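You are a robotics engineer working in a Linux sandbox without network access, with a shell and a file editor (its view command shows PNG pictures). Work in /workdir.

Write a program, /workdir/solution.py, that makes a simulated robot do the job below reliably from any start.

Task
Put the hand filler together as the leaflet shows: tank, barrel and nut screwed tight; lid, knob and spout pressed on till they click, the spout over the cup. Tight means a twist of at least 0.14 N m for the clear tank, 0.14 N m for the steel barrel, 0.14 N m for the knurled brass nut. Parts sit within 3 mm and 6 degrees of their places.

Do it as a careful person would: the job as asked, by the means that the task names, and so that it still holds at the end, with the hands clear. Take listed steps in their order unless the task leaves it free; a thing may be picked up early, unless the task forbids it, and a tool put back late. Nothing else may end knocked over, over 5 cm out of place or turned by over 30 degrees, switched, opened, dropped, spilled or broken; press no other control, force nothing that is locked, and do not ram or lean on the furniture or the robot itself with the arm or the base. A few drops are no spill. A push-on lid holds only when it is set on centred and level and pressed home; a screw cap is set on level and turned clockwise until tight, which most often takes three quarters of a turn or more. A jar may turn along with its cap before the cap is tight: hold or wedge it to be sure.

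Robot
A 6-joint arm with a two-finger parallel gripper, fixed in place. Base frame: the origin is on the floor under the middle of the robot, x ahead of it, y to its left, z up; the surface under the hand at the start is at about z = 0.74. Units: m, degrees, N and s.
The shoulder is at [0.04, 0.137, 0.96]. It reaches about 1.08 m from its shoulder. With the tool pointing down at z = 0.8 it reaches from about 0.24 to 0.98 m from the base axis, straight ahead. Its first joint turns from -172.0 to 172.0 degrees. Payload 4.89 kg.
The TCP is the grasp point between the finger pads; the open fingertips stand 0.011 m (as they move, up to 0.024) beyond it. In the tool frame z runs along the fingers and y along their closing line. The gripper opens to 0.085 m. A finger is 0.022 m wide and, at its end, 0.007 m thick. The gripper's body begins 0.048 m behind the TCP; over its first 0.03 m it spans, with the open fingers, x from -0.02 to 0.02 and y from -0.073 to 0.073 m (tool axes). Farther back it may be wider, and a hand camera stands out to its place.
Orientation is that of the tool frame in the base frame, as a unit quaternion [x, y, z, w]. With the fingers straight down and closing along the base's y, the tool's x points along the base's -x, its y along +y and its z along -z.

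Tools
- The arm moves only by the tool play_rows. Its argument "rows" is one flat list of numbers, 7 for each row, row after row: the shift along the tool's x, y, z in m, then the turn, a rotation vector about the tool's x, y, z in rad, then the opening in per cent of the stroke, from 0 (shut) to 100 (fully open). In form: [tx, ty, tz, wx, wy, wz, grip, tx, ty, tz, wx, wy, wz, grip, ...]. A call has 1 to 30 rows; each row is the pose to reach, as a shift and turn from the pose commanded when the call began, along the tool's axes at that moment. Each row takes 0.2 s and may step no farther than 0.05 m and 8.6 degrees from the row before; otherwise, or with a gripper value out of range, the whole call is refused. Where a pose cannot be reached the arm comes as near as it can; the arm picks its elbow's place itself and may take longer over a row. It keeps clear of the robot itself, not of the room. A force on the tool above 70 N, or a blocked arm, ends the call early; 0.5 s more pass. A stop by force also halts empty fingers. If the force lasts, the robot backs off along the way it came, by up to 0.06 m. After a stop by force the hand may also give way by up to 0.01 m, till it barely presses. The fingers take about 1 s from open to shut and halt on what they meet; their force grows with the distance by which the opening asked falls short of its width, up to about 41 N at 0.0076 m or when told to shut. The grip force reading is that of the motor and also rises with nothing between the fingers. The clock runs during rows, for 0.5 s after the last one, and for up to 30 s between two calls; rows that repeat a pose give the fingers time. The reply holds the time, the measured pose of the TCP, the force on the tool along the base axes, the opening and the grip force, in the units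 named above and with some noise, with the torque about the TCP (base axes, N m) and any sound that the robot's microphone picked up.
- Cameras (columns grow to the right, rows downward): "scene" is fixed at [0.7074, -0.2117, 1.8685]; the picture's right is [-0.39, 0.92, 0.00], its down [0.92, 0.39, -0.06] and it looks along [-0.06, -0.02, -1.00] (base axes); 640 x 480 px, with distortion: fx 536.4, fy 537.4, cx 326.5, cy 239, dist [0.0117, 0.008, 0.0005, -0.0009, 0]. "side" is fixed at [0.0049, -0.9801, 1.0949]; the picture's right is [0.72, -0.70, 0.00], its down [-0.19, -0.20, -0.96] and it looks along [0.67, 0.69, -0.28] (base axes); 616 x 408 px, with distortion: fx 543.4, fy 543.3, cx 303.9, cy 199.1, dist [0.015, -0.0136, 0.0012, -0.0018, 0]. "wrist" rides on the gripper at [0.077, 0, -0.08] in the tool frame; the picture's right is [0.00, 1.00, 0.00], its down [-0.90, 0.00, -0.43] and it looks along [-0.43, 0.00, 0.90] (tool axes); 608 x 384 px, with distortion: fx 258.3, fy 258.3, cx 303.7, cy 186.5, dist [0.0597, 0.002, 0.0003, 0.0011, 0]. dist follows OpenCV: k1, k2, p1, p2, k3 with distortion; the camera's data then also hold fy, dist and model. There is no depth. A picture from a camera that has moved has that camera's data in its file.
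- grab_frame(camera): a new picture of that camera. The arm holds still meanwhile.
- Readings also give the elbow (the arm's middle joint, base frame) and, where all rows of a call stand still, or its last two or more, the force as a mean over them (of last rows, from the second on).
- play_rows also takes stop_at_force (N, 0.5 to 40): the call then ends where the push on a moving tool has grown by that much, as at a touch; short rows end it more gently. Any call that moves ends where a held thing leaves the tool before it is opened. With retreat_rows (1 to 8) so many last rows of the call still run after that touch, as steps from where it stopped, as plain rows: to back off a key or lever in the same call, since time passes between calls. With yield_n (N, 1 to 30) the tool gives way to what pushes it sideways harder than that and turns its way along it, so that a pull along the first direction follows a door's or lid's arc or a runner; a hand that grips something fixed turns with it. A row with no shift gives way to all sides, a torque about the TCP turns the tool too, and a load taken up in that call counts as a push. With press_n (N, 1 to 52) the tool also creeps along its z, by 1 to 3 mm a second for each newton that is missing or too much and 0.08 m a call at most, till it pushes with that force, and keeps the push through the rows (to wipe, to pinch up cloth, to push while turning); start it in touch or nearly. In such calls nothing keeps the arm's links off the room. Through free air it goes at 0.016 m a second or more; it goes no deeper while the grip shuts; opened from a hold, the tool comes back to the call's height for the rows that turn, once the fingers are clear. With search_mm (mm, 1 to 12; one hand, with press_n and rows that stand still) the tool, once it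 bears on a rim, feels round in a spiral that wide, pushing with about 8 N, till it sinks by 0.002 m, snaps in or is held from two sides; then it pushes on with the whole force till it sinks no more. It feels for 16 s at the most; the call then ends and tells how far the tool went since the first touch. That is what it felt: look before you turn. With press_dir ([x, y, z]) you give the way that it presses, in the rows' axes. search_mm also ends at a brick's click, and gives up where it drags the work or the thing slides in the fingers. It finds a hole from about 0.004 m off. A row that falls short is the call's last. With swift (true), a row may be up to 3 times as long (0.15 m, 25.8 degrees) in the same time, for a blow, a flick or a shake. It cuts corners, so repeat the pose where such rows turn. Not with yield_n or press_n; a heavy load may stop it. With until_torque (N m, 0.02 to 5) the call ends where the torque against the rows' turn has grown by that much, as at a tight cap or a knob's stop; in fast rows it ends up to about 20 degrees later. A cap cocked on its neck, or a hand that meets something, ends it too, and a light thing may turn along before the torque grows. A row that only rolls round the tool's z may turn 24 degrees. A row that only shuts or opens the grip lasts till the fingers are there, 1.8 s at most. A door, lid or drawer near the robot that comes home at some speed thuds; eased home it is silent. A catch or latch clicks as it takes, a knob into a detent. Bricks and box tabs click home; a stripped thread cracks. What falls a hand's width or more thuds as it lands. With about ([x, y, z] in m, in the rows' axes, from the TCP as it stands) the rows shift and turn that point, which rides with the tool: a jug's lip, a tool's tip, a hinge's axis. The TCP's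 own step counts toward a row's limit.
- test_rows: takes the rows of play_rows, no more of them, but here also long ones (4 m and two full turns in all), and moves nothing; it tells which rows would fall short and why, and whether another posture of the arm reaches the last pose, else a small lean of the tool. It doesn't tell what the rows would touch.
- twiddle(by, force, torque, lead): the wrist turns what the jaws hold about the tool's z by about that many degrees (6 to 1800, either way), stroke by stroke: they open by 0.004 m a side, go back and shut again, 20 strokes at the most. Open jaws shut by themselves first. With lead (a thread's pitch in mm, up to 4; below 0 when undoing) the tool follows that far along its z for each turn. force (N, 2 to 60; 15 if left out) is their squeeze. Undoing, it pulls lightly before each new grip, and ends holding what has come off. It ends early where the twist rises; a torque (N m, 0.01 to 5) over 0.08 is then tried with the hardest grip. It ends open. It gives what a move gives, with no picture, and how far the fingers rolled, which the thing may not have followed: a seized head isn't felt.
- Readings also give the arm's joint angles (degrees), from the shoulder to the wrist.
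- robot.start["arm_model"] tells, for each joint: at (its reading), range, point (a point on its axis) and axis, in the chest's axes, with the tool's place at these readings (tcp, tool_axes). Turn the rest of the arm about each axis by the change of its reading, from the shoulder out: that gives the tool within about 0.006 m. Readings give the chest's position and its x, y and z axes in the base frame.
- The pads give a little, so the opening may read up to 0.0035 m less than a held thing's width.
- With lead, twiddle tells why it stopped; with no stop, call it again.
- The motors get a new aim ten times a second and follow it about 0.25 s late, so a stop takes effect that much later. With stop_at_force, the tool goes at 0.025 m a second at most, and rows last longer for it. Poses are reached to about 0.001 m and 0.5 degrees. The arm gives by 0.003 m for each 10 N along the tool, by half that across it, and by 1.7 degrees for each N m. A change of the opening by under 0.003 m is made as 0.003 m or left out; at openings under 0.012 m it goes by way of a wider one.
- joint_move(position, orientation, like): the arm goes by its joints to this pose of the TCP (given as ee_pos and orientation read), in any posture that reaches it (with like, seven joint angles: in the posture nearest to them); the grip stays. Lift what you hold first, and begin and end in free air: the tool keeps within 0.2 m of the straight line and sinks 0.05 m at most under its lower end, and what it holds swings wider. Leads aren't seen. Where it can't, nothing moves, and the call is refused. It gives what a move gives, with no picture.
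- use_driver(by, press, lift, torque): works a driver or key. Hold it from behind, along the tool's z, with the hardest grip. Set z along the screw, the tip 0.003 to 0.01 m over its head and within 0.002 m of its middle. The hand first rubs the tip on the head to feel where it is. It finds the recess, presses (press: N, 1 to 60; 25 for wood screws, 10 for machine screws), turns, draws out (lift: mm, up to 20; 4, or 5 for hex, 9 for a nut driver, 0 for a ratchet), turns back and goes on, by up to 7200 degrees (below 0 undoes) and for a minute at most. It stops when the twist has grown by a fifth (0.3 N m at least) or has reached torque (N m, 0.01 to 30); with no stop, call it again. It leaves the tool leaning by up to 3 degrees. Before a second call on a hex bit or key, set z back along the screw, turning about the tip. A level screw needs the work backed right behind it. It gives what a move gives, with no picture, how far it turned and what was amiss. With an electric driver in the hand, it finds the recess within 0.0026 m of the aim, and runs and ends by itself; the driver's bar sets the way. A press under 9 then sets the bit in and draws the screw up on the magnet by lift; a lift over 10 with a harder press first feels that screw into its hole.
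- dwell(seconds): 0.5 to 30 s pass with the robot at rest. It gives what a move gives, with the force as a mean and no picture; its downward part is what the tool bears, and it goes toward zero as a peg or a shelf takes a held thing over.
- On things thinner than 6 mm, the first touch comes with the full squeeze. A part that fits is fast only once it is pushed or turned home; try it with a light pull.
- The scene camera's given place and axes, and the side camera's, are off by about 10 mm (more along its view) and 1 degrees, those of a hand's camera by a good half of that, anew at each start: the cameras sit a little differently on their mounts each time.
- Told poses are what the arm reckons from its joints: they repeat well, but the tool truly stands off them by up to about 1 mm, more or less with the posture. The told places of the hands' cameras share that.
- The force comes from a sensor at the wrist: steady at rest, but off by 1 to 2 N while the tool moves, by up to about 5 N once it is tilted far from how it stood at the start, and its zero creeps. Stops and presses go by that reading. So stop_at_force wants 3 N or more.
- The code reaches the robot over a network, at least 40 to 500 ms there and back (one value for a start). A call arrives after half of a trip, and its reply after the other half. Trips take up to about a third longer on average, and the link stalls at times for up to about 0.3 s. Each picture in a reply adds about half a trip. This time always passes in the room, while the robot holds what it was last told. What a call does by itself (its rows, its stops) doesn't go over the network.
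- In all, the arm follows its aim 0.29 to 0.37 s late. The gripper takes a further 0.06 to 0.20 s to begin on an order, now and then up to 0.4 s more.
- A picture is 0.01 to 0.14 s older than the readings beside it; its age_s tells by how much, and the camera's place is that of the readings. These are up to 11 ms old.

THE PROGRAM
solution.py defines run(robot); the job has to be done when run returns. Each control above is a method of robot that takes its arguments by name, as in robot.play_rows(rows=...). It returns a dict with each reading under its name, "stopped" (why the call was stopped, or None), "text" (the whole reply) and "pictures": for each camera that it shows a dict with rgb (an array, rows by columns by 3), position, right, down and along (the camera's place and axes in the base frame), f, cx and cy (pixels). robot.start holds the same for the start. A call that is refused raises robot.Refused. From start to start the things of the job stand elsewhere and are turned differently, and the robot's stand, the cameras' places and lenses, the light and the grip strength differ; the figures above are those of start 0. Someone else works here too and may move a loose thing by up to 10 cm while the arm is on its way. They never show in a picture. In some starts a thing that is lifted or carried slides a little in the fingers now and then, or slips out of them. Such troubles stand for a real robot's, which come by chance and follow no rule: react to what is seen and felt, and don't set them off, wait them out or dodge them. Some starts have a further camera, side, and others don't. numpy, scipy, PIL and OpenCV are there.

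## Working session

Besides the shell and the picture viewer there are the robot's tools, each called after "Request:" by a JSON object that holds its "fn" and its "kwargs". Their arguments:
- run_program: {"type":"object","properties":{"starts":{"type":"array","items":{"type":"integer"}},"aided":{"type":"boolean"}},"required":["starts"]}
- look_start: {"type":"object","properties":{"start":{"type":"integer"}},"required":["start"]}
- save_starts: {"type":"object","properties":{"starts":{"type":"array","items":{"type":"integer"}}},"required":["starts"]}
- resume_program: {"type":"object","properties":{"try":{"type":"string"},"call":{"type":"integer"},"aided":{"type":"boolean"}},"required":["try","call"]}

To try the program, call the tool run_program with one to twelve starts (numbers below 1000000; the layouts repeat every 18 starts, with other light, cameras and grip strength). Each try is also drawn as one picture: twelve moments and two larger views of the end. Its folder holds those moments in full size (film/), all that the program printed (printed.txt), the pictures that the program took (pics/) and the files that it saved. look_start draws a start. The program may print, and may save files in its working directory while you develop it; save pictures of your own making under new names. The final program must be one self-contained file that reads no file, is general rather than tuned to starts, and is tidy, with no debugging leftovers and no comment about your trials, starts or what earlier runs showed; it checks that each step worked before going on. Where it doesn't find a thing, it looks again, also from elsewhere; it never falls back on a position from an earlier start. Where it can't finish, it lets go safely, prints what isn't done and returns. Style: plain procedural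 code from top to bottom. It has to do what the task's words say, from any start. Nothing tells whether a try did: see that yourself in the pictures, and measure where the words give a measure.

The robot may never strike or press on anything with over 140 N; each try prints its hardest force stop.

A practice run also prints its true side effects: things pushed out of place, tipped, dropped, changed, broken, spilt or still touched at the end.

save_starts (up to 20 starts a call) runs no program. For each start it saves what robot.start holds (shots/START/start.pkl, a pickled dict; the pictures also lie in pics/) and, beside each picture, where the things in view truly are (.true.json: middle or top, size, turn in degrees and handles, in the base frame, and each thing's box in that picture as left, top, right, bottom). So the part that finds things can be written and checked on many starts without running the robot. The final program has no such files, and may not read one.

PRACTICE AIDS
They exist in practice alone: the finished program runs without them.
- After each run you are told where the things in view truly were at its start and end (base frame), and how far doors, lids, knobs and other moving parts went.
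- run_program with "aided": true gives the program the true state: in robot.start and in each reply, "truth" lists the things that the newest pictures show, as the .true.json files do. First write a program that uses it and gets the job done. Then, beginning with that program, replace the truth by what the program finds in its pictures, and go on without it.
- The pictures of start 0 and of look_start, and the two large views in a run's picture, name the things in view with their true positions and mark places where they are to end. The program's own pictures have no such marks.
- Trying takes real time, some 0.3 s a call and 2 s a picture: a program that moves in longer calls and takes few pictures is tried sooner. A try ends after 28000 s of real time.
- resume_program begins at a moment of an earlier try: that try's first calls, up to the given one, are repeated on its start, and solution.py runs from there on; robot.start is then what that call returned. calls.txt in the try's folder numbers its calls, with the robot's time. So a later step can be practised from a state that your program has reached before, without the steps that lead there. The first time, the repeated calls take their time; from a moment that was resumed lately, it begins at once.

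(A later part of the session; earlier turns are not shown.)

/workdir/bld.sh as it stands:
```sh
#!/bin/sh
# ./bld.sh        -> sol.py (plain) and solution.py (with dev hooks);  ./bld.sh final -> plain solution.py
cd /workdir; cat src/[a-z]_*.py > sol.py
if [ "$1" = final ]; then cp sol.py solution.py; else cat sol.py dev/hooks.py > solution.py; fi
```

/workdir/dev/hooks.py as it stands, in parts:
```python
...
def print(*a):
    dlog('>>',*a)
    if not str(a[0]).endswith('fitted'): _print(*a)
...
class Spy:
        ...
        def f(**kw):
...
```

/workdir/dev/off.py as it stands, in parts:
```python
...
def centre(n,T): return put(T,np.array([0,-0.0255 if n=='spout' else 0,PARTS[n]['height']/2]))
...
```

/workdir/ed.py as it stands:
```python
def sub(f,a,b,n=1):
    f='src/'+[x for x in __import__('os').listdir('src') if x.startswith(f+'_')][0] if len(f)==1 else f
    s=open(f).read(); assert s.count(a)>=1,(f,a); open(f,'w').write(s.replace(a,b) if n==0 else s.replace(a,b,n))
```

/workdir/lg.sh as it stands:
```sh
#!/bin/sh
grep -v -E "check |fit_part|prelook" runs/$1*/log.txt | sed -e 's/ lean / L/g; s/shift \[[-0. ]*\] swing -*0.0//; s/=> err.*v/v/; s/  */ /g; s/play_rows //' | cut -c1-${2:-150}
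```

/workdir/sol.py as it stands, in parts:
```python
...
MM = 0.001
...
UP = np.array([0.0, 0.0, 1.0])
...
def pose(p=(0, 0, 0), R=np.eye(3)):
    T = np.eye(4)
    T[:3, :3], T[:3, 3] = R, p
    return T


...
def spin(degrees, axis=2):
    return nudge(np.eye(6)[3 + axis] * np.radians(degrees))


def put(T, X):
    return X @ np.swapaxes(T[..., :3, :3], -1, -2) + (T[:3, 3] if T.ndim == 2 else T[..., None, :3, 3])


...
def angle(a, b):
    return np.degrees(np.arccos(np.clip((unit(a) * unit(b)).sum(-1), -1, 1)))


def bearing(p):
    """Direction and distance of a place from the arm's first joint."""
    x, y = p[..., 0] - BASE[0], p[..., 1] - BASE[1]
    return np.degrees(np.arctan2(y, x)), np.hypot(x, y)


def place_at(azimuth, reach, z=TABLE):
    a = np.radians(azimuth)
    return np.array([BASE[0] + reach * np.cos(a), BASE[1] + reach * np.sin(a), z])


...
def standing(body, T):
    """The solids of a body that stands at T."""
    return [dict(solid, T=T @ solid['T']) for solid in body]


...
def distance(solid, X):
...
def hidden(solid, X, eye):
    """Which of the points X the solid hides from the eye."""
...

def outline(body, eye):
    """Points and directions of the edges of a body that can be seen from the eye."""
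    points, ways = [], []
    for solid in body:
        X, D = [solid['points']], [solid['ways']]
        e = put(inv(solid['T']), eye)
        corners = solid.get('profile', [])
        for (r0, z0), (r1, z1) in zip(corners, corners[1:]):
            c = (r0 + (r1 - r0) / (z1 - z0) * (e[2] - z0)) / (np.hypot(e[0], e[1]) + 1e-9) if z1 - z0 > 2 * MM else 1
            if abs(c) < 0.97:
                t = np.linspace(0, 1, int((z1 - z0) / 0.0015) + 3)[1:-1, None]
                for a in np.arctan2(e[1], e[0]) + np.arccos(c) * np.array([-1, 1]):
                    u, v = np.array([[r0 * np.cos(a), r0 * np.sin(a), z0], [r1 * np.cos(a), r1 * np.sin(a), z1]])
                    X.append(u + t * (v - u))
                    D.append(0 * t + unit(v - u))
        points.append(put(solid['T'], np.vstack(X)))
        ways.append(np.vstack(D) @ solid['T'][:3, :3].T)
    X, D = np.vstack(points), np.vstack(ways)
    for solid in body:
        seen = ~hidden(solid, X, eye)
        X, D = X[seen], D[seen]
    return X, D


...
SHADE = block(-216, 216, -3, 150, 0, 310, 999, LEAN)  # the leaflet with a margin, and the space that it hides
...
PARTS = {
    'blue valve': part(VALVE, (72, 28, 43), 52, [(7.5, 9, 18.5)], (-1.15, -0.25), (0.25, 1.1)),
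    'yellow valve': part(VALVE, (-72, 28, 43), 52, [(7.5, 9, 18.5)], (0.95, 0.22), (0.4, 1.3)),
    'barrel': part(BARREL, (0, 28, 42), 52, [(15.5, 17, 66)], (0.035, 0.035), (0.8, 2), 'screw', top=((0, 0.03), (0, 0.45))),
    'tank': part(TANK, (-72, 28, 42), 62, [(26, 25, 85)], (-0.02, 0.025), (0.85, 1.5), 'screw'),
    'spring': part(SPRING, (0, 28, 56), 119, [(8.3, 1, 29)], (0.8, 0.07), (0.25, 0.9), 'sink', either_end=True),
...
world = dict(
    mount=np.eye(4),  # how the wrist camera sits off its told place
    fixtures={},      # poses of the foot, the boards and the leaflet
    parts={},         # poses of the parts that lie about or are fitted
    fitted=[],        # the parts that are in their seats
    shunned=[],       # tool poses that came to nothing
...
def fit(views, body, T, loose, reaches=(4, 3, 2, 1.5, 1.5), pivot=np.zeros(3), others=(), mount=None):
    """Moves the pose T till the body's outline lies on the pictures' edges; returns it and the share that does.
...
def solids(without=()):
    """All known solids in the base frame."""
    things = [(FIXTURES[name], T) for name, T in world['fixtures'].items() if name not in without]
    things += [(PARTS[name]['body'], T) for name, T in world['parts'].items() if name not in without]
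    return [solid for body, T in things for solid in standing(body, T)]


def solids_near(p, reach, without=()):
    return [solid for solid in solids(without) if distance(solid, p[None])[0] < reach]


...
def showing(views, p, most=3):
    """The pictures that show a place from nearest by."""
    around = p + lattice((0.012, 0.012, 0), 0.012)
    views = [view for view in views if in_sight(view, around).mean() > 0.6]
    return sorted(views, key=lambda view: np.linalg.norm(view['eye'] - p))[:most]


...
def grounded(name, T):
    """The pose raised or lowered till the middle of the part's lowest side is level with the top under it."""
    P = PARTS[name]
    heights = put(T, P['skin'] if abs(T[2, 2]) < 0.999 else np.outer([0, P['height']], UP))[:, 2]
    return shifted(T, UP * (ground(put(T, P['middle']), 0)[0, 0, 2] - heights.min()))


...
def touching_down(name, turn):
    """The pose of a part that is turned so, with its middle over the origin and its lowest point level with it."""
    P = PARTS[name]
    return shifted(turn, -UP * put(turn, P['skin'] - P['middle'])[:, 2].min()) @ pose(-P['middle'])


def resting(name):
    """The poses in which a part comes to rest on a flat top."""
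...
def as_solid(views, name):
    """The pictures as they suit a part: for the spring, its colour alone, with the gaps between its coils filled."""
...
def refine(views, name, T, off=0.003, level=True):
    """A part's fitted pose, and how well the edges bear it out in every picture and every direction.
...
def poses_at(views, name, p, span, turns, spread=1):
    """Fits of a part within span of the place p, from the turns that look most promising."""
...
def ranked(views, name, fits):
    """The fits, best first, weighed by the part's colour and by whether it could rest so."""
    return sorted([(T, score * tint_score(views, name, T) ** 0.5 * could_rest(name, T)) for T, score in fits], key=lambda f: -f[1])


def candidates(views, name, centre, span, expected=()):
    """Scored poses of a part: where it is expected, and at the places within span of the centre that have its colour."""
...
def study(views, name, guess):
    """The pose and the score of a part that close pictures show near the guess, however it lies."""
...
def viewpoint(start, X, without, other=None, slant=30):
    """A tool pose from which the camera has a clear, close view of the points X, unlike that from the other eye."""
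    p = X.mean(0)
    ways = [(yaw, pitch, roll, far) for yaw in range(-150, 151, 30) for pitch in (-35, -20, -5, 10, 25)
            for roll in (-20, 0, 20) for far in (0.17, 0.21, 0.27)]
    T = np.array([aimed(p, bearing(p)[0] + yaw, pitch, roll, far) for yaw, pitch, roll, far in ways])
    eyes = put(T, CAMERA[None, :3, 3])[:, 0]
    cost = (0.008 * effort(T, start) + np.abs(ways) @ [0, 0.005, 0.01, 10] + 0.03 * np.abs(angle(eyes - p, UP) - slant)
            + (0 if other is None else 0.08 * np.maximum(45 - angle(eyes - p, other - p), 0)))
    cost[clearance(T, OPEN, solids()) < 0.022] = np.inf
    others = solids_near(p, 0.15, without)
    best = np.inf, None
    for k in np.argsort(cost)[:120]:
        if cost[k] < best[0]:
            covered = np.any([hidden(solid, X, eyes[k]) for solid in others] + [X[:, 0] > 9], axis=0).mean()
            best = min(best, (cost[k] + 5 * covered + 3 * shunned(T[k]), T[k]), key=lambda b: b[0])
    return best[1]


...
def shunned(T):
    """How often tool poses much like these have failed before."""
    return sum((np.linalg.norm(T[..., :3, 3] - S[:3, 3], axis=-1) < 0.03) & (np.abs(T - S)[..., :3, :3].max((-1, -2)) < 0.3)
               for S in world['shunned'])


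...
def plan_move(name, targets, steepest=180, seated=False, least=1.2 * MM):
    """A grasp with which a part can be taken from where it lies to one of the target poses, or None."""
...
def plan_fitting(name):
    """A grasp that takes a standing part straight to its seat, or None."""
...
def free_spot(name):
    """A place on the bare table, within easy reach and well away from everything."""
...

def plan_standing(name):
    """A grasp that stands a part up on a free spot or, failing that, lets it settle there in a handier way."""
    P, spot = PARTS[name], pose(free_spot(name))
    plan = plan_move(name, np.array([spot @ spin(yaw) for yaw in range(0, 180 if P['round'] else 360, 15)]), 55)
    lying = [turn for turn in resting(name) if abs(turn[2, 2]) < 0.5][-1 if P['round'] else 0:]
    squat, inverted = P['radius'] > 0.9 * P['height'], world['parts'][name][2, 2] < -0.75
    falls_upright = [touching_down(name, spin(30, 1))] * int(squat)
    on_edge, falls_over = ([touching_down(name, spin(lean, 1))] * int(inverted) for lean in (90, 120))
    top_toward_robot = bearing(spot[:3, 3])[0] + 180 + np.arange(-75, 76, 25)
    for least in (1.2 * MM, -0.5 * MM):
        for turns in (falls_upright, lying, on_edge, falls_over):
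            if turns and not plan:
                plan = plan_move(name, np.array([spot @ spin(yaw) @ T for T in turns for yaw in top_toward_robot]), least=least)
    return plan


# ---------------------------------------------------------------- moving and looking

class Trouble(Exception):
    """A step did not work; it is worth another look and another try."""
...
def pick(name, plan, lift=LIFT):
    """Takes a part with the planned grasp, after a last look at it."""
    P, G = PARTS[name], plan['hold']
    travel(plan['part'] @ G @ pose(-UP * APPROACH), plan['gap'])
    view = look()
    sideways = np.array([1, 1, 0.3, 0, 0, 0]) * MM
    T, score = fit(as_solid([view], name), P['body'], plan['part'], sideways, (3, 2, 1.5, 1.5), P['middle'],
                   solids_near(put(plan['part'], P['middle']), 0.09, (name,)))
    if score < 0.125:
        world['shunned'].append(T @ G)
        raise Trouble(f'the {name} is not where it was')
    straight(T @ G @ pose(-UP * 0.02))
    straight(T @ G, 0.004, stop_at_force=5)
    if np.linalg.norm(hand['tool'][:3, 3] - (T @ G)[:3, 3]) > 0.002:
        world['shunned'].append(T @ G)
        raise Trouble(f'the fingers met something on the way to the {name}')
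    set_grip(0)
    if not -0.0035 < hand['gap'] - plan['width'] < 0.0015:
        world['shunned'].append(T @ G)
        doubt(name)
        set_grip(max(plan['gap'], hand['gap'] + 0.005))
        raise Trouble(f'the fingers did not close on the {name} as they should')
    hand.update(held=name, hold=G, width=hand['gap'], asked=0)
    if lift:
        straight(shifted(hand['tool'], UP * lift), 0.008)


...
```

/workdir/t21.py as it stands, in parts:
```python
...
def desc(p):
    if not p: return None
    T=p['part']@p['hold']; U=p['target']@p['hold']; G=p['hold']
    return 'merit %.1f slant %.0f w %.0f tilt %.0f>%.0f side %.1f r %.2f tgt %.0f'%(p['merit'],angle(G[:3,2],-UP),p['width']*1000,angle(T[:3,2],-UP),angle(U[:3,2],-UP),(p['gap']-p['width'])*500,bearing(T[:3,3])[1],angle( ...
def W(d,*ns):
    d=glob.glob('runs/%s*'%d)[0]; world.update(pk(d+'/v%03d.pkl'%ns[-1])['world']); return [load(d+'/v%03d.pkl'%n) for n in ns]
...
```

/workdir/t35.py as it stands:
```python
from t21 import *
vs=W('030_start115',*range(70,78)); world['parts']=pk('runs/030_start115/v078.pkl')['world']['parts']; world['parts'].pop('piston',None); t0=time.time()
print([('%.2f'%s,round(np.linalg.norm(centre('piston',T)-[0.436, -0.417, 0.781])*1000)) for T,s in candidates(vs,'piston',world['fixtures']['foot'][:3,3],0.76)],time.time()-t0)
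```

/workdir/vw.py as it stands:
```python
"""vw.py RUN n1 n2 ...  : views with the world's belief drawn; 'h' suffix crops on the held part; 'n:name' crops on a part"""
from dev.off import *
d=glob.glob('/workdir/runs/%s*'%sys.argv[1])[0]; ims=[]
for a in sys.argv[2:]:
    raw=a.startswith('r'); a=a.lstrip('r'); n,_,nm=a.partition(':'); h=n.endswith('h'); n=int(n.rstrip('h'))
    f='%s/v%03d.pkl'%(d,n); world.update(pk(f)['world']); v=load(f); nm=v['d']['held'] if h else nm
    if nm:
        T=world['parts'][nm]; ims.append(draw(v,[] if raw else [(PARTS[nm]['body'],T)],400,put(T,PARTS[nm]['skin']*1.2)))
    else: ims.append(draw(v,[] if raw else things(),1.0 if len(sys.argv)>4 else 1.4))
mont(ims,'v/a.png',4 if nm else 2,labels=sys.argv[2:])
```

View /workdir/v/a.png

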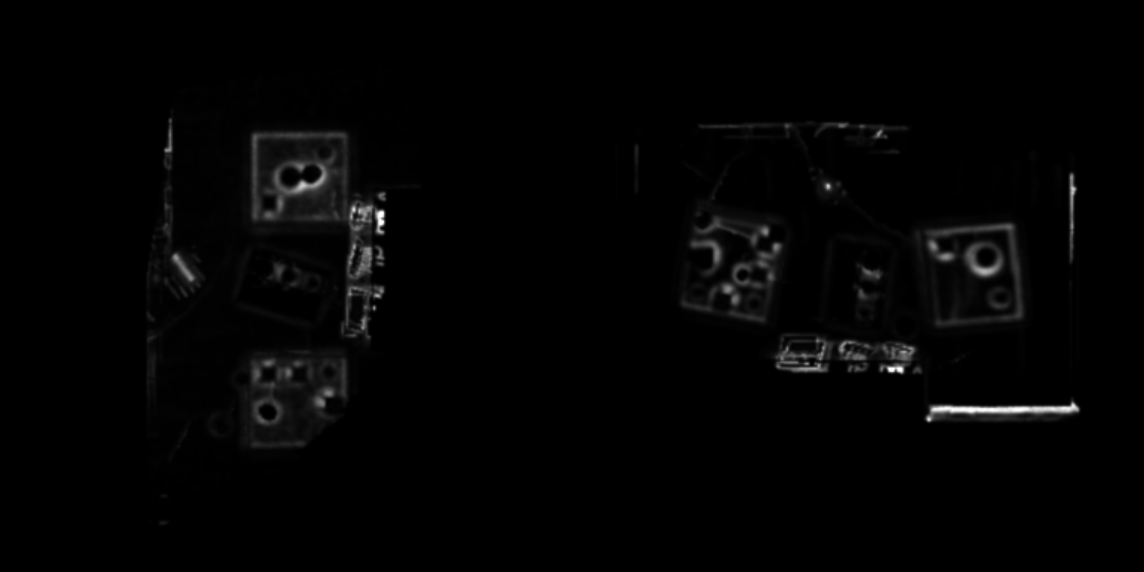

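```bash
cd /workdir; cat > x_.py <<'E'
from ed import sub
sub('d',"""    for solid in solids((name,)):
        some = like > 0.05
        like[some] *= distance(dict(solid, bore=0), lifted[some]) > 0.002
""","""    for solid in solids((name,)) + standing([SHADE], world['fixtures']['leaflet']):
        some = like > 0.05
        like[some] *= distance(dict(solid, bore=0), lifted[some]) > 0.002
""")
sub('d',"""    found = []
    for i, j in sorted(peaks, key=lambda ij: -like[tuple(ij)])[:8]:
        near = showing(views, lifted[i, j])
        reach = 0.008 + 0.3 * max(P['height'], P['radius'])
        found += ranked(near, name, poses_at(near, name, X[i, j], (reach, reach, 0), resting(name)))[:1]
    for T in expected:
        near = showing(views, put(T, P['middle']))
        found += [(T, 1.5 * score) for T, score in ranked(near, name, [refine(near, name, T, 0.002)])] if near else [(T, 0.2)]
    return sorted(found, key=lambda f: -f[1])
""","""    found = []
    for T in expected:
        near = showing(views, put(T, P['middle']))
        found += [(T, 1.5 * score) for T, score in ranked(near, name, [refine(near, name, T, 0.002)])] if near else [(T, 0.2)]
    for k, (i, j) in enumerate(sorted(peaks, key=lambda ij: -like[tuple(ij)])[:24]):
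        if k >= 8 and any(score > 1.3 * FOUND for T, score in found):
            break
        near = showing(views, lifted[i, j])
        reach = 0.008 + 0.3 * max(P['height'], P['radius'])
        found += ranked(near, name, poses_at(near, name, X[i, j], (reach, reach, 0), resting(name)))[:1]
    return sorted(found, key=lambda f: -f[1])
""")
sub('g',"""FOUND = 0.145  # the least score of a part that is really there
""","")
sub('d',"""CELL = 0.004
""","""CELL = 0.004
FOUND = 0.145  # the least score of a part that is really there
""")
E
python x_.py; ./bld.sh; cat > t36.py <<'E'
from t21 import *
for rng in (range(147,155),range(135,143),range(162,170)):
    vs=W('031_start145',*rng); p=np.array([0.255,0.269,0.748]); name='piston'; world['parts'].pop(name,None); t0=time.time()
    print([('%.2f'%s,round(np.linalg.norm(centre('piston',T)-p)*1000)) for T,s in candidates(vs,'piston',world['fixtures']['foot'][:3,3],0.76)][:6],time.time()-t0)
E
python t36.py; python t35.py;  ./lg.sh 031_start146 | grep -n -B3 -A3 "no way" | head -40
```

```text
[('0.31', 2), ('0.10', 376), ('0.08', 469), ('0.07', 403), ('0.03', 468), ('0.03', 491)] 5.383478879928589
[('0.10', 525), ('0.10', 245), ('0.10', 525), ('0.09', 288), ('0.09', 285), ('0.07', 374)] 11.258059740066528
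[('0.29', 2), ('0.08', 282), ('0.07', 291), ('0.07', 837), ('0.07', 290), ('0.06', 442)] 7.083061933517456
[('0.33', 1), ('0.06', 698), ('0.04', 883), ('0.04', 767), ('0.01', 688), ('0.01', 754), ('0.01', 753), ('0.01', 848), ('0.01', 751)] 3.924280881881714
41- 122 335 study -> blue valve 0.27 err [-0.5 0.4 1.5] L180/180 v39 
42- 122 335 plan_fitting -> None 
43- 122 335 plan_standing -> None 
44: 122 335 >> blue valve: there is no way to take the blue valve
45- 127 349 study -> blue valve 0.21 err [-0.6 0.1 2.2] L180/180 v41 
46- 127 349 study -> blue valve 0.21 err [-0.7 0.1 2.4] L180/180 v41 
47- 127 349 plan_fitting -> None 
48- 127 349 plan_standing -> None 
49: 127 349 >> blue valve: there is no way to take the blue valve
50- 132 364 study -> blue valve 0.17 err [-0.3 0.3 1.1] L180/180 v43 
51- 132 364 study -> blue valve 0.17 err [-0.3 0.3 1.2] L180/180 v43 
52- 132 364 plan_fitting -> None 
53- 132 364 plan_standing -> None 
54: 132 364 >> blue valve: there is no way to take the blue valve
55- 137 379 study -> blue valve 0.13 err [-0.5 0.2 1.6] L180/180 v45 
56- 137 379 study -> blue valve 0.14 err [-0.5 0.1 1.9] L179/180 v45 
57- 137 379 survey (0,)
--
72- 192 550 study -> blue valve 0.13 err [-0.3 0.3 1.6] L180/180 v69 
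73- 192 550 plan_fitting -> None 
74- 192 550 plan_standing -> None 
75: 192 550 >> blue valve: there is no way to take the blue valve
76- 197 564 study -> blue valve 0.11 err [-0.5 0.2 1.8] L178/180 v71 
77- 197 564 study -> blue valve 0.11 err [-0.5 0.2 1.9] L179/180 v71 
78- 197 564 survey (0,)
--
99- 271 799 study -> blue valve 0.11 err [-0.5 0.1 1.6] L178/180 v105 
100- 271 799 plan_fitting -> None 
101- 271 799 plan_standing -> None 
102: 271 799 >> blue valve: there is no way to take the blue valve
103- 276 814 study -> blue valve 0.08 err [-0.2 0.4 1.7] L180/180 v107 
104- 276 814 study -> blue valve 0.09 err [-0.2 0.4 1.9] L179/180 v107 
105- 276 814 survey (0,)
```

```bash
cd /workdir; cat > x_.py <<'E'
from ed import sub
sub('e',"""    top_toward_robot = bearing(spot[:3, 3])[0] + 180 + np.arange(-75, 76, 25)
    for least in (1.2 * MM, -0.5 * MM):
        for turns in (falls_upright, lying, on_edge, falls_over):
""","""    as_it_lies = [touching_down(name, pose(R=A[:3, :3]))] * int(np.linalg.norm((A - spot)[:2, 3]) > 0.08)
    top_toward_robot = bearing(spot[:3, 3])[0] + 180 + np.arange(-75, 76, 25)
    for least in (1.2 * MM, -0.5 * MM):
        for turns in (falls_upright, lying, on_edge, falls_over, as_it_lies):
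""")
sub('e',"""    P, spot = PARTS[name], pose(free_spot(name))
""","""    P, A, spot = PARTS[name], world['parts'][name], pose(free_spot(name))
""")
sub('e',"""world['parts'][name][2, 2] < -0.75""","""A[2, 2] < -0.75""")
E
python x_.py; ./bld.sh; cat > t36.py <<'E'
from t21 import *
vs=W('031_start146',38,39); n='blue valve'; world['parts'][n]=study(vs,n,world['parts'][n])[0]; world['parts'][n]=grounded(n,world['parts'][n]); t0=time.time()
for k in range(4):
    if plan_fitting(n): print('FIT'); break
    p=plan_standing(n); print(desc(p),time.time()-t0)
    if not p: break
    world['parts'][n]=p['target']
E
python t36.py; python vw.py 031_start146 38 39; grep -h -B2 -A1 "spring is not\|ring is not" runs/03[01]*/log.txt | cut -c1-170
```

```text
merit -13.1 slant 160 w 15 tilt 20>20 side 7.5 r 0.80 tgt 180 3.8556442260742188
merit -11.8 slant 135 w 15 tilt 45>15 side 7.5 r 0.55 tgt 120 5.997572660446167
merit 1.9 slant 90 w 15 tilt 30>0 side 7.5 r 0.55 tgt 90 6.136138439178467
merit 7.7 slant 90 w 15 tilt 0>0 side 7.5 r 0.56 tgt 90 6.358232259750366
 154   505   plan_standing -> merit 7.1 slant 12 tilt 27>12 side 7.5 tipz 13.8 r 1.01 tgt lean 0 
 156   510   prelook 0.00 shift [0. 0. 0.] err [ 1.5 -1.3 -1.1] lean 15/0 v47
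 156   510   >> spring: the spring is not where it was
 162   527   check fittings board 0.36 shift [-0.1 -0.7 -0.4] err [-0.4 -0.4 -1.2]
--
  92   243  plan_standing -> merit 2.3 slant 24 tilt 23>24 side 5.0 tipz 14.3 r 1.01 tgt lean 0 
  95   253  prelook 0.02 shift [-0. -0.  0.] err [-4.2 -2.5 -6.6] lean 14/0 v29
  95   253  >> scatter spring the spring is not where it was
  95   253  survey ()
--
  87   219  plan_fitting -> merit 13.5 slant 0 tilt 3>0 side 7.5 tipz 6.4 r 0.81 tgt lean 0 
  89   227  prelook 0.00 shift [0. 0. 0.] err [ -6.2 -57.    1.8] lean 3/0 v29
  89   227  >> scatter spring the spring is not where it was
  89   227  survey ()
--
 502  1592   plan_fitting -> merit 3.4 slant 0 tilt 0>0 side 7.5 tipz 4.0 r 0.62 tgt lean 0 
 504  1595   prelook 0.01 shift [ 0. -0.  0.] err [12.8 61.2  0. ] lean 0/180 v155
 504  1595   >> ring: the ring is not where it was
 508  1603   check parts board 0.51 shift [ 0.2  0.4 -0. ] err [ 0.5  0.2 -0.6]
```

View /workdir/v/a.png

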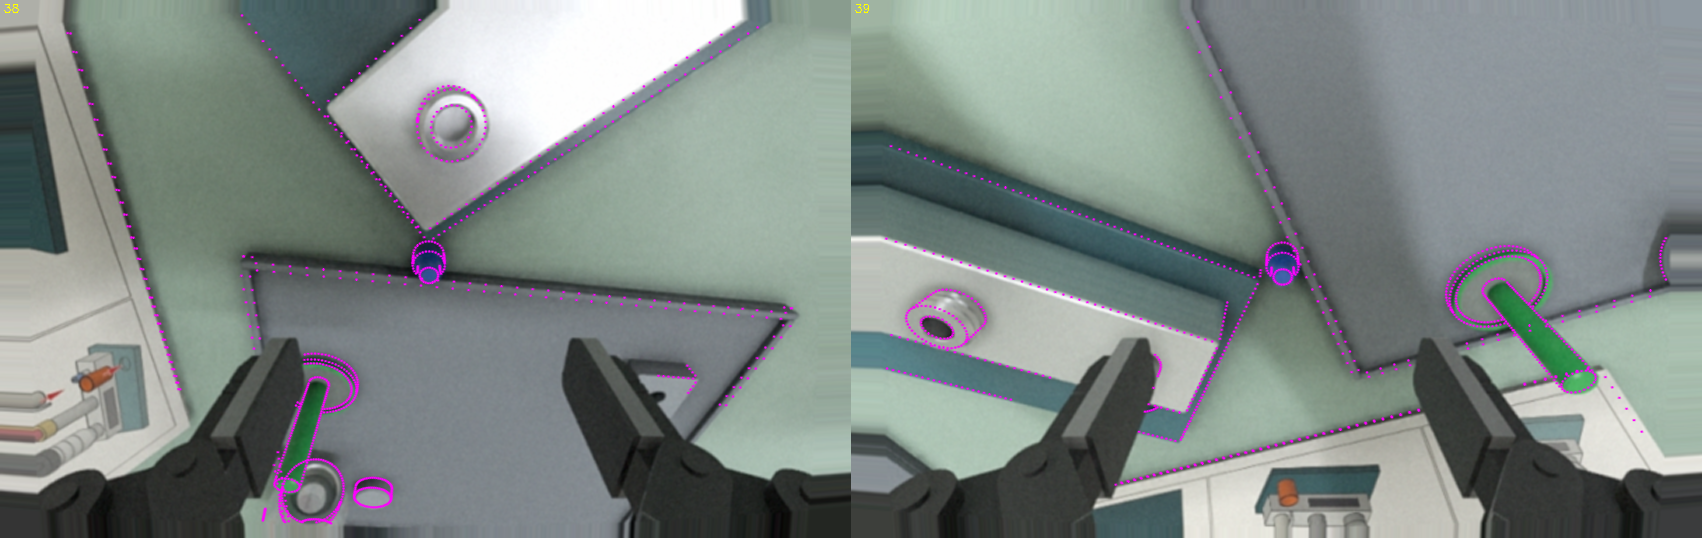

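```bash
cd /workdir; grep -h -B8 -A12 "spring is not" runs/030_start126/log.txt | cut -c1-170; python vw.py 030_start126 45 46 47 r47; cat > t36.py <<'E'
from t21 import *
vs=W('031_start146',38,39); n='blue valve'
spot=pose(free_spot(n)); print(bearing(spot[:3,3]), [angle(t[:3,2],UP) for t in resting(n)])
for turn in [t for t in resting(n) if abs(t[2,2])<0.5]:
  for yaw in bearing(spot[:3, 3])[0] + 180 + np.arange(-75, 76, 25):
    world['parts'][n]=spot@spin(yaw)@turn; print(round(yaw),desc(plan_standing(n)))
E
python t36.py
```

```text
 149   489  >> tank: fitted
 149   489  fit_part spring
 154   505   check fittings board 0.32 shift [ 0.1 -0.7 -1.1] err [-0.3  0.3 -0.8]
 154   505   study -> spring 0.13 err [-0.3  0.2 -4. ] lean 0/0 v46 
 154   505   study -> spring 0.18 err [ 1.5 -1.3 -1.1] lean 15/0 v46 
 154   505   plan_fitting -> None 
 154   505   plan_standing -> merit 7.1 slant 12 tilt 27>12 side 7.5 tipz 13.8 r 1.01 tgt lean 0 
 156   510   prelook 0.00 shift [0. 0. 0.] err [ 1.5 -1.3 -1.1] lean 15/0 v47
 156   510   >> spring: the spring is not where it was
 162   527   check fittings board 0.36 shift [-0.1 -0.7 -0.4] err [-0.4 -0.4 -1.2]
 162   527   study -> piston 0.13 err [-2.4  1.8 -0.1] lean 0/0 v49 
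 162   527   study -> spring 0.18 err [ 1.  -1.8 -1.6] lean 15/0 v49 
 162   527   study -> spring 0.18 err [ 0.4 -1.3 -1.4] lean 168/0 v49 
 162   527   study -> spring 0.05 err [ 49.1 -53.7 -16.4] lean 90/0 v49 
 162   527   plan_fitting -> None 
 162   527   plan_standing -> merit 6.9 slant 12 tilt 26>12 side 7.5 tipz 9.9 r 1.01 tgt lean 0 
 165   534   prelook 0.28 shift [-0.3 -0.2 -0. ] err [ 0.7 -2.  -1.6] lean 15/0 v50
 169   542   pick -> gap 16.8 F [0.6 1.9 0.8] 
 173   556   ~ play_rows stopped in row 7: touch  F [0.5 0.8 1.9] gap 16.8   
 173   556   lower -> left 5.3 F [0.5 0.8 1.9] 
 179   565   study -> spring 0.27 err [-0.7 -0.6 -0.1] lean 0/0 v52 
(np.float64(77.38424772954818), np.float64(0.5600000000000002)) [np.float64(0.0), np.float64(73.0), np.float64(90.0), np.float64(180.0)]
182 merit -9.9 slant 55 w 15 tilt 18>55 side 7.5 r 0.56 tgt 0
207 merit -9.5 slant 55 w 15 tilt 18>55 side 7.5 r 0.55 tgt 0
232 merit -9.0 slant 55 w 15 tilt 18>55 side 7.5 r 0.55 tgt 0
257 merit -9.1 slant 55 w 15 tilt 18>55 side 7.5 r 0.55 tgt 0
282 merit -9.5 slant 55 w 15 tilt 18>55 side 7.5 r 0.55 tgt 0
307 merit -9.9 slant 55 w 15 tilt 18>55 side 7.5 r 0.55 tgt 0
332 merit -10.6 slant 55 w 15 tilt 18>55 side 7.5 r 0.56 tgt 0
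182 merit 6.9 slant 90 w 15 tilt 0>0 side 7.5 r 0.56 tgt 90
207 merit -19.4 slant 45 w 15 tilt 45>45 side 7.5 r 0.55 tgt 0
232 merit 7.7 slant 90 w 15 tilt 0>0 side 7.5 r 0.56 tgt 90
257 merit 7.6 slant 90 w 15 tilt 0>0 side 7.5 r 0.56 tgt 90
282 merit -20.6 slant 45 w 15 tilt 45>45 side 7.5 r 0.54 tgt 0
307 merit -19.1 slant 35 w 15 tilt 55>35 side 7.5 r 0.55 tgt 0
332 merit -18.5 slant 35 w 15 tilt 55>35 side 7.5 r 0.56 tgt 0
```

View /workdir/v/a.png

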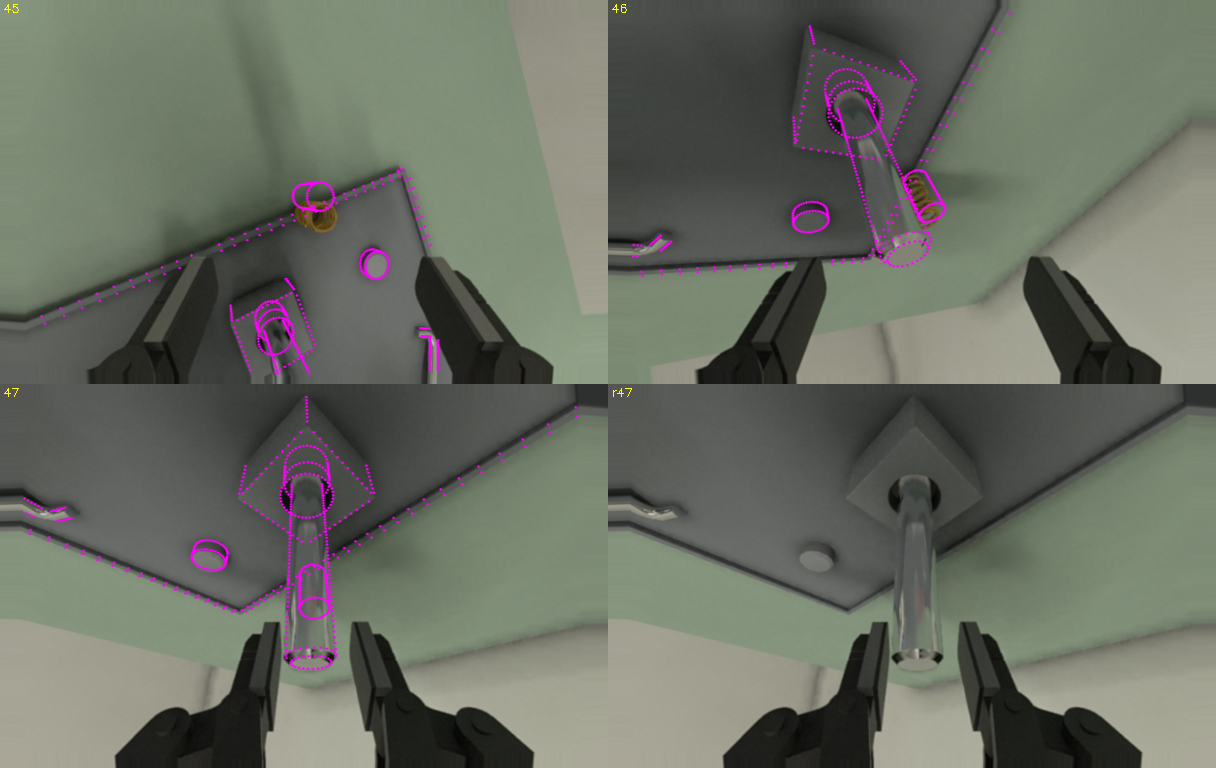

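```bash
cd /workdir; cat > x_.py <<'E'
from ed import sub
s=open('src/e_planning.py').read()
i=s.index('def plan_standing')
s=s[:i]+'''def plan_standing(name):
    """A grasp that stands a part up on a free spot or, failing that, lets it settle there in a handier way."""
    P, A, spot = PARTS[name], world['parts'][name], pose(free_spot(name))
    upright = np.array([spot @ spin(yaw) for yaw in range(0, 180 if P['round'] else 360, 15)])
    in_the_open = not solids_near(put(A, P['middle']), P['radius'] + 0.04, (name,))
    plan = plan_move(name, upright, 55) or (plan_move(name, upright, 55, least=0) if in_the_open else None)
    squat, inverted = P['radius'] > 0.9 * P['height'], A[2, 2] < -0.75
    falls_upright = [touching_down(name, spin(30, 1))] * int(squat)
    lying = [turn for turn in resting(name) if abs(turn[2, 2]) < 0.5][-1 if P['round'] else 0:]
    on_edge, falls_over = ([touching_down(name, spin(lean, 1))] * int(inverted) for lean in (90, 120))
    as_it_lies = [touching_down(name, pose(R=A[:3, :3]))] * int(not in_the_open)
    top_toward_robot = bearing(spot[:3, 3])[0] + 180 + np.arange(-75, 76, 25)
    for least in (1.2 * MM, -0.5 * MM):
        for turns in (falls_upright, lying, on_edge, falls_over, as_it_lies):
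            if turns and not plan:
                targets = np.array([spot @ spin(yaw) @ T for T in turns for yaw in top_toward_robot])
                plan = plan_move(name, targets, least=least)
    return plan
'''
open('src/e_planning.py','w').write(s)
sub('g',"""    sideways = np.array([1, 1, 0.3, 0, 0, 0]) * MM
    T, score = fit(as_solid([view], name), P['body'], plan['part'], sideways, (3, 2, 1.5, 1.5), P['middle'],
                   solids_near(put(plan['part'], P['middle']), 0.09, (name,)))
    if score < 0.125:
""","""    sideways, others = np.array([1, 1, 0.3, 0, 0, 0]) * MM, solids_near(put(plan['part'], P['middle']), 0.09, (name,))
    T, score = fit(as_solid([view], name), P['body'], plan['part'], sideways, (3, 2, 1.5, 1.5), P['middle'], others)
    if score < 0.125 and covered(others, put(T, P['skin']), view['eye']) < 0.7:
""")
sub('e',"""            covered = np.any([hidden(solid, X, eyes[k]) for solid in others] + [X[:, 0] > 9], axis=0).mean()
            best = min(best, (cost[k] + 5 * covered + 3 * shunned(T[k]), T[k]), key=lambda b: b[0])
""","""            best = min(best, (cost[k] + 5 * covered(others, X, eyes[k]) + 3 * shunned(T[k]), T[k]), key=lambda b: b[0])
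""")
sub('a',"""def outline(body, eye):""",'''def covered(solids, X, eye):
    """The share of the points X that the solids hide from the eye."""
    return np.any([hidden(solid, X, eye) for solid in solids], axis=0).mean()


def outline(body, eye):''')
E
python x_.py; ./bld.sh; python t36.py; python -c "
from sol import *
print(covered([],np.zeros((4,3)),UP))"
```

```text
(np.float64(77.38424772954818), np.float64(0.5600000000000002)) [np.float64(0.0), np.float64(73.0), np.float64(90.0), np.float64(180.0)]
182 merit -9.9 slant 55 w 15 tilt 18>55 side 7.5 r 0.56 tgt 0
207 merit -9.5 slant 55 w 15 tilt 18>55 side 7.5 r 0.55 tgt 0
232 merit -9.0 slant 55 w 15 tilt 18>55 side 7.5 r 0.55 tgt 0
257 merit -9.1 slant 55 w 15 tilt 18>55 side 7.5 r 0.55 tgt 0
282 merit -9.5 slant 55 w 15 tilt 18>55 side 7.5 r 0.55 tgt 0
307 merit -9.9 slant 55 w 15 tilt 18>55 side 7.5 r 0.55 tgt 0
332 merit -10.6 slant 55 w 15 tilt 18>55 side 7.5 r 0.56 tgt 0
182 merit -31.8 slant 45 w 15 tilt 46>45 side 3.0 r 0.55 tgt 0
207 merit -19.4 slant 45 w 15 tilt 45>45 side 7.5 r 0.55 tgt 0
232 merit -30.8 slant 45 w 15 tilt 46>45 side 3.0 r 0.55 tgt 0
257 merit 7.6 slant 90 w 15 tilt 0>0 side 7.5 r 0.56 tgt 90
282 merit -20.6 slant 45 w 15 tilt 45>45 side 7.5 r 0.54 tgt 0
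307 merit -19.1 slant 35 w 15 tilt 55>35 side 7.5 r 0.55 tgt 0
332 merit -18.5 slant 35 w 15 tilt 55>35 side 7.5 r 0.56 tgt 0
0.0
```

```bash
cd /workdir; cat t24.py; cat > t36.py <<'E'
from t21 import *
vs=W('031_start146',38,39)
for n in sys.argv[1:]:
  world['parts']={n:pose(place_at(60,0.56))}
  spot=pose(free_spot(n))
  for turn in [t for t in resting(n) if abs(t[2,2])<0.5][-1:]:
    out=[]
    for yaw in np.arange(-120, 121, 15):
      world['parts'][n]=spot@spin(yaw+bearing(spot[:3, 3])[0] + 180)@turn
      p=plan_move(n,np.array([spot @ spin(y) for y in range(0, 180 if PARTS[n]['round'] else 360, 15)]),55,least=0)
      out.append('%d:%s'%(yaw,'%.0f'%p['merit'] if p else '-'))
    print(n,' '.join(out),flush=True)
E
export OMP_NUM_THREADS=1; python t36.py 'blue valve' barrel tank spring strainer piston > o_a.txt & python t36.py nut ring knob cup spout > o_b.txt; wait; cat o_a.txt o_b.txt
```

```text
from t21 import *
W('026_start108',16)
for n in PARTS:
    turns=resting(n)+([touching_down(n,spin(l,1)) for l in (90,150)] if n=='lid' else [])
    for turn in turns:
        world['parts']={n:pose(place_at(-45,0.55))@spin(40)@turn}; msg=''
        for k in range(4):
            p=plan_fitting(n)
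            if p: msg+=' FIT w%.0f'%(p['width']*1000); break
            p=plan_standing(n)
            if not p: msg+=' NONE'; break
            l=angle(p['target'][:3,2],UP)
            msg+=' >%.0f (%.0f)'%(l,p['merit']); T=p['target']
            if round(l)==30: T=pose(T[:3,3]*[1,1,0]+UP*TABLE)
            if round(l)==120: T=pose(T[:3,3]*[1,1,0]+UP*TABLE)@spin(yaw(T)+180)@resting(n)[-2]
            world['parts'][n]=T
        print(n,'%.0f'%angle(turn[:3,2],UP),msg,end=' | ')
    print(flush=True)
blue valve -120:-18 -105:-21 -90:-20 -75:-20 -60:-20 -45:-19 -30:- -15:- 0:- 15:- 30:-20 45:-19 60:-19 75:-18 90:-18 105:-18 120:-18
barrel -120:-7 -105:-7 -90:-5 -75:-5 -60:-5 -45:-4 -30:-4 -15:-4 0:-4 15:-4 30:-5 45:-5 60:-5 75:-7 90:-7 105:-7 120:-7
tank -120:-7 -105:-7 -90:-5 -75:-5 -60:-5 -45:-5 -30:-4 -15:-4 0:-4 15:-5 30:-5 45:-5 60:-5 75:-7 90:-7 105:-7 120:-7
spring -120:-13 -105:-13 -90:-13 -75:-12 -60:-12 -45:-11 -30:-11 -15:-11 0:-11 15:-11 30:-12 45:-12 60:-13 75:-13 90:-13 105:-12 120:-12
strainer -120:-15 -105:-16 -90:-22 -75:-17 -60:-11 -45:-21 -30:-39 -15:- 0:- 15:- 30:-21 45:-16 60:-16 75:-10 90:-10 105:-9 120:-9
piston -120:-14 -105:-14 -90:-14 -75:-14 -60:-14 -45:-13 -30:-13 -15:-13 0:-13 15:-13 30:-14 45:-14 60:-14 75:-14 90:-14 105:-14 120:-14
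nut -120:-13 -105:-12 -90:-12 -75:-12 -60:-12 -45:-11 -30:-11 -15:-11 0:-11 15:-11 30:-12 45:-12 60:-12 75:-12 90:-13 105:-13 120:-13
ring -120:-24 -105:-24 -90:-24 -75:-24 -60:-23 -45:-23 -30:-23 -15:-23 0:-23 15:-23 30:-23 45:-24 60:-24 75:-24 90:-24 105:-24 120:-23
knob -120:-9 -105:-9 -90:-9 -75:-9 -60:-8 -45:-8 -30:-8 -15:-8 0:-8 15:-8 30:-8 45:-9 60:-9 75:-9 90:-9 105:-9 120:-9
cup -120:-10 -105:-11 -90:-12 -75:-10 -60:-10 -45:-10 -30:-10 -15:-10 0:-10 15:-10 30:-10 45:-10 60:-10 75:-10 90:-10 105:-10 120:-10
spout -120:-9 -105:-7 -90:-7 -75:-7 -60:-6 -45:-6 -30:-6 -15:-6 0:-6 15:-6 30:-6 45:-7 60:-7 75:-7 90:-9 105:-9 120:-8
```

```bash
cd /workdir; cat > x_.py <<'E'
from ed import sub
sub('e',"""    top_toward_robot = bearing(spot[:3, 3])[0] + 180 + np.arange(-75, 76, 25)
""","""    crosswise = bearing(spot[:3, 3])[0] + np.array([-120, -105, -90, -70, 70, 90, 105, 120])
""")
sub('e',"""                targets = np.array([spot @ spin(yaw) @ T for T in turns for yaw in top_toward_robot])
                plan = plan_move(name, targets, least=least)
""","""                plan = plan_move(name, np.array([spot @ spin(yaw) @ T for T in turns for yaw in crosswise]), least=least)
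""")
E
python x_.py; ./bld.sh; time OMP_NUM_THREADS=1 python t24.py
```

```text
blue valve 0  FIT w15 | blue valve 73  >0 (-10) FIT w15 | blue valve 90  >0 (-21) FIT w15 | blue valve 180  >120 (-13) >0 (-18) FIT w15 | 
yellow valve 0  FIT w15 | yellow valve 73  >0 (-10) FIT w15 | yellow valve 90  >0 (-21) FIT w15 | yellow valve 180  >120 (-13) >0 (-18) FIT w15 | 
barrel 0  FIT w31 | barrel 91  >0 (-7) FIT w31 | barrel 180  >91 (-5) >0 (-5) FIT w31 | 
tank 0  FIT w52 | tank 90  >0 (-7) FIT w52 | tank 180  >90 (-5) >0 (-7) FIT w52 | 
spring 0  FIT w17 | spring 90  >0 (-13) FIT w17 | 
strainer 0  FIT w12 | strainer 107  >0 (-18) FIT w12 | strainer 180  >107 (-4) >0 (-9) FIT w12 | 
piston 0  FIT w12 | piston 93  >0 (-14) FIT w12 | piston 180  >93 (-10) >0 (-12) FIT w12 | 
lid 0  FIT w16 | lid 180  >90 (-8) >0 (-13) FIT w16 | lid 90  >0 (-13) FIT w16 | lid 150  >90 (-5) >0 (-13) FIT w16 | 
nut 0  FIT w38 | nut 91  >0 (-14) FIT w38 | nut 180  >91 (-11) >0 (-13) FIT w38 | 
ring 0  FIT w24 | ring 90  >0 (-24) FIT w24 | 
knob 0  FIT w33 | knob 90  >0 (-10) FIT w33 | knob 180  >90 (-8) >0 (-8) FIT w33 | 
cup 0  FIT w40 | cup 85  >0 (-10) FIT w40 | cup 180  >85 (-31) >0 (-10) FIT w40 | 
spout 0  FIT w30 | spout 180  >90 (-7) >0 (-9) FIT w30 | spout 90  >0 (-10) FIT w30 | spout 90  >0 (-9) FIT w30 | 
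real	0m54.421s
user	0m53.308s
sys	0m1.047s
```

```bash
cd /workdir; for r in 030_start111 030_start112 030_start128 030_start136; do echo == $r; grep -h -B9 -A7 -E "did not" runs/$r/log.txt | cut -c1-190 | head -40; done
```

```text
== 030_start111
 335  1018  >> nut: fitted
 335  1018  fit_part ring
 340  1035   check fittings board 0.47 shift [ 0.  -0.6  0.3] err [-0.6 -1.   0.7]
 340  1035   study -> spout 0.47 err [ 0.1 -0.8  0.7] lean 90/90 v90 
 340  1035   study -> ring 0.43 err [-0.6 -1.6  0.7] lean 180/0 v90 
 340  1035   plan_fitting -> None 
 340  1035   plan_standing -> merit -6.0 slant 24 tilt 24>24 side 7.5 tipz 7.7 r 1.01 tgt lean 0 
 342  1042   prelook 0.48 shift [0.1 0.4 0. ] err [-0.5 -1.2  0. ] lean 0/0 v91
 346  1050   pick -> gap 23.9 F [-0.1 -0.8 -0.1] 
 347  1056   >> ring: the arm did not get there: None
 351  1067   ~ play_rows stopped in row 7: touch  F [-0.3 -0.9  0.7] gap 23.9   
 351  1067   lower -> left 5.9 F [-0.3 -0.9  0.7] 
 357  1078   study -> ring 0.50 err [-0.3  0.3  1.5] lean 2/0 v93 
 357  1078   plan_fitting -> merit 2.6 slant 0 tilt 2>0 side 7.5 tipz 5.0 r 0.46 tgt lean 0 
 359  1085   prelook 0.58 shift [0.4 0.2 0. ] err [0.2 0.5 0. ] lean 2/0 v94
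 363  1093   pick -> gap 23.9 F [-0.5 -0.9 -0.7] 
 366  1100   check foot 0.67 shift [ 0.3 -0.5  0.1] err [ 0.2  0.  -0.3]
== 030_start112
 168   544   check foot 0.59 shift [ 0.3 -1.4  0.3] err [-0.1  0.1  0.9]
 168   544   spring_inside -> True 
 168   544   locate -> off seat [ 0.4 -1.4 -0.3] 
 168   544  >> spring: fitted
 168   544  fit_part strainer
 173   559   check parts board 0.52 shift [ 0.2 -0.1  0. ] err [-0.3  0.3  0.4]
 173   559   study -> strainer 0.34 err [-1.   0.8  0.6] lean 0/0 v51 
 173   559   plan_fitting -> merit 6.8 slant 0 tilt 0>0 side 7.5 tipz 48.0 r 0.68 tgt lean 0 
 177   573   prelook 0.54 shift [ 0.6 -0.1  0. ] err [-0.4  0.8  0.1] lean 0/0 v52
 181   580   >> strainer: the fingers did not close on the strainer as they should
 186   590   check parts board 0.59 shift [-0.1 -0.   0. ] err [-0.4  0.3  0.4]
 186   590   study -> strainer 0.00 err [65.1 18.8 -2.8] lean 120/0 v54 
 186   590   study -> strainer 0.48 err [-1.   0.1  2.4] lean 0/0 v54 
 186   590   study -> strainer 0.11 err [ -4.8 -10.3 -15.7] lean 106/0 v54 
 190   602   check parts board 0.52 shift [-0.4  0.1 -0. ] err [-0.8  0.4  0.4]
 190   602   study -> strainer 0.42 err [-0.9  0.2  1.9] lean 0/0 v56 
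 190   602   plan_fitting -> merit 6.8 slant 0 tilt 0>0 side 7.5 tipz 48.0 r 0.61 tgt lean 0 
== 030_start128
  28    44  find_fixture -> fittings board 0.52 err [0.3 0.7 0. ] (7s)
  28    44  find_parts -> cup:1 lid:2 strainer:1 ring:1 nut:3 knob:3 blue valve:1 yellow valve:2 spout:3 tank:6 barrel:6 piston:8 spring:1 (25s)
  28    44  fit_part blue valve
  32    82   check fittings board 0.58 shift [-0.1 -0.2  0.3] err [0.2 0.5 0.3]
  32    82   study -> nut 0.50 err [-0.5  0.   1. ] lean 0/0 v16 
  32    82   study -> barrel 0.39 err [-0.4  0.6  0. ] lean 89/89 v16 
  32    82   study -> blue valve 0.32 err [-0.3  0.1  0.5] lean 0/0 v16 
  32    82   plan_fitting -> merit 3.3 slant 0 tilt 0>0 side 7.5 tipz 11.7 r 0.67 tgt lean 0 
  34    91   prelook 0.49 shift [0.2 0.1 0. ] err [-0.   0.2  0.7] lean 0/0 v17
  38    98   >> blue valve: the fingers did not close on the blue valve as they should
  43   106   check fittings board 0.53 shift [ 0.1  0.1 -0.1] err [0.3 0.6 0.2]
  43   106   study -> nut 0.47 err [-0.5  0.2  1.1] lean 0/0 v19 
  43   106   study -> barrel 0.26 err [-0.3  0.6 -0.2] lean 90/89 v19 
  43   106   study -> blue valve 0.00 err [-99.2 -32.6  -4.1] lean 75/90 v19 
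  43   106   study -> blue valve 0.25 err [ 0.7 -0.1  0.6] lean 90/90 v19 
  47   120   check fittings board 0.54 shift [ 0.  -0.3 -0.1] err [0.3 0.3 0.1]
  47   120   study -> ring 0.45 err [0.4 0.2 0.4] lean 0/0 v21 
== 030_start136
 299   952   check foot 0.64 shift [-0.3 -0.1  0. ] err [-0.7  0.   0.2]
 300   953   aim_at_seat -> hold err [-0.2 -0.2  5.7] lean 0/1 v83 
 301   956   ~ play_rows stopped in row 7: touch  F [-2.1  0.2  0.4] gap 32.8   
 301   956   lower -> left 10.3 F [-2.1  0.2  0.4] 
 302   958   ~ play_rows   F [-2.   0.2  4.1] gap 32.8   z 931.0
 303   975   ~ play_rows   F [ -1.9 -16.3   6.3] gap 32.8  [0.0008, 0.0038, 0.0001] z 931.2
 304   977   ~ play_rows stopped in row 3: touch  F [-1.5 -2.3  0.2] gap 32.8   
 304   977   lower -> left 10.3 F [-1.5 -2.3  0.2] 
 305   979   ~ play_rows   F [-1.8 -0.7  4.2] gap 32.8   z 931.1
 307   983   >> knob: the knob did not go into its seat
 311   994   ~ play_rows stopped in row 2: touch  F [-1.8  0.2 -0.1] gap 32.8   
 311   994   lower -> left 14.2 F [-1.8  0.2 -0.1] 
 317  1004   study -> knob 0.36 err [ 0.2  0.2 -0.1] lean 2/0 v85 
 317  1004   plan_fitting -> merit 10.5 slant 0 tilt 2>0 side 7.5 tipz 5.8 r 0.56 tgt lean 0 
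 320  1014   prelook 0.46 shift [-0.4 -0.5  0. ] err [-0.2 -0.3 -0.1] lean 2/0 v86
 324  1022   pick -> gap 34.0 F [-2.1  0.5 -1. ] 
 327  1031   check foot 0.63 shift [ 0.3  0.1 -0. ] err [-0.4  0.1  0.2]
```

```bash
cd /workdir; awk 'length>120{print FILENAME":"FNR": "length}' src/*.py | tr '\n' ' '; echo; python - <<'E'
import ast,re,collections
s=open('sol.py').read(); t=ast.parse(s)
names=collections.Counter(n.id for n in ast.walk(t) if isinstance(n,ast.Name) and isinstance(n.ctx,ast.Load))
for n in t.body:
    if isinstance(n,(ast.FunctionDef,ast.ClassDef)) and not names[n.name]: print('unused',n.name)
    if isinstance(n,ast.Assign):
        for m in ast.walk(n.targets[0]):
            if isinstance(m,ast.Name) and not names[m.id]: print('unused',m.id)
    if isinstance(n,ast.FunctionDef):
        st={m.id for m in ast.walk(n) if isinstance(m,ast.Name) and isinstance(m.ctx,ast.Store)}|{a.arg for a in n.args.args}
        ld={m.id for m in ast.walk(n) if isinstance(m,ast.Name) and isinstance(m.ctx,ast.Load)}
        if st-ld-{'_'}: print(n.name,'locals unused',st-ld)
print([n.name for n in t.body if isinstance(n,ast.FunctionDef) and not ast.get_docstring(n)])
E
wc sol.py
```

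```text
src/a_geometry.py:134: 125 src/a_geometry.py:137: 123 src/a_geometry.py:138: 129 src/b_things.py:18: 125 src/b_things.py:49: 133 src/b_things.py:64: 137 src/b_things.py:71: 125 src/c_vision.py:35: 124 src/c_vision.py:92: 121 src/c_vision.py:133: 123 src/c_vision.py:212: 134 src/d_finding.py:97: 122 src/d_finding.py:219: 126 src/d_finding.py:225: 131 src/d_finding.py:229: 121 src/d_finding.py:246: 126 src/e_planning.py:112: 124 src/e_planning.py:117: 127 src/e_planning.py:124: 125 src/e_planning.py:133: 123 src/e_planning.py:137: 126 src/e_planning.py:190: 123 src/e_planning.py:261: 121 src/f_motion.py:40: 134 src/g_job.py:5: 122 src/g_job.py:58: 122 src/g_job.py:125: 129 src/g_job.py:142: 123 src/g_job.py:146: 132 src/g_job.py:264: 126 
plan_move locals unused {'frame'}
unused run
['unit', 'pose', 'spin', 'put', 'inv', 'shifted', 'angle', 'place_at', 'forward', 'tube', 'skin', 'distance', 'boss', 'circle', 'holder', 'sample', 'make_view', 'in_sight', 'likeness', 'solids_near', 'seat_of', 'turned_over', 'tint_score', 'worth', 'strain', 'note', 'play', 'set_grip', 'load', 'look', 'overview', 'sweep', 'find_leaflet', 'find_boards', 'move_foot', 'doubt', 'back_off', 'move_aside', 'run']
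 1611 10541 78006 sol.py
```

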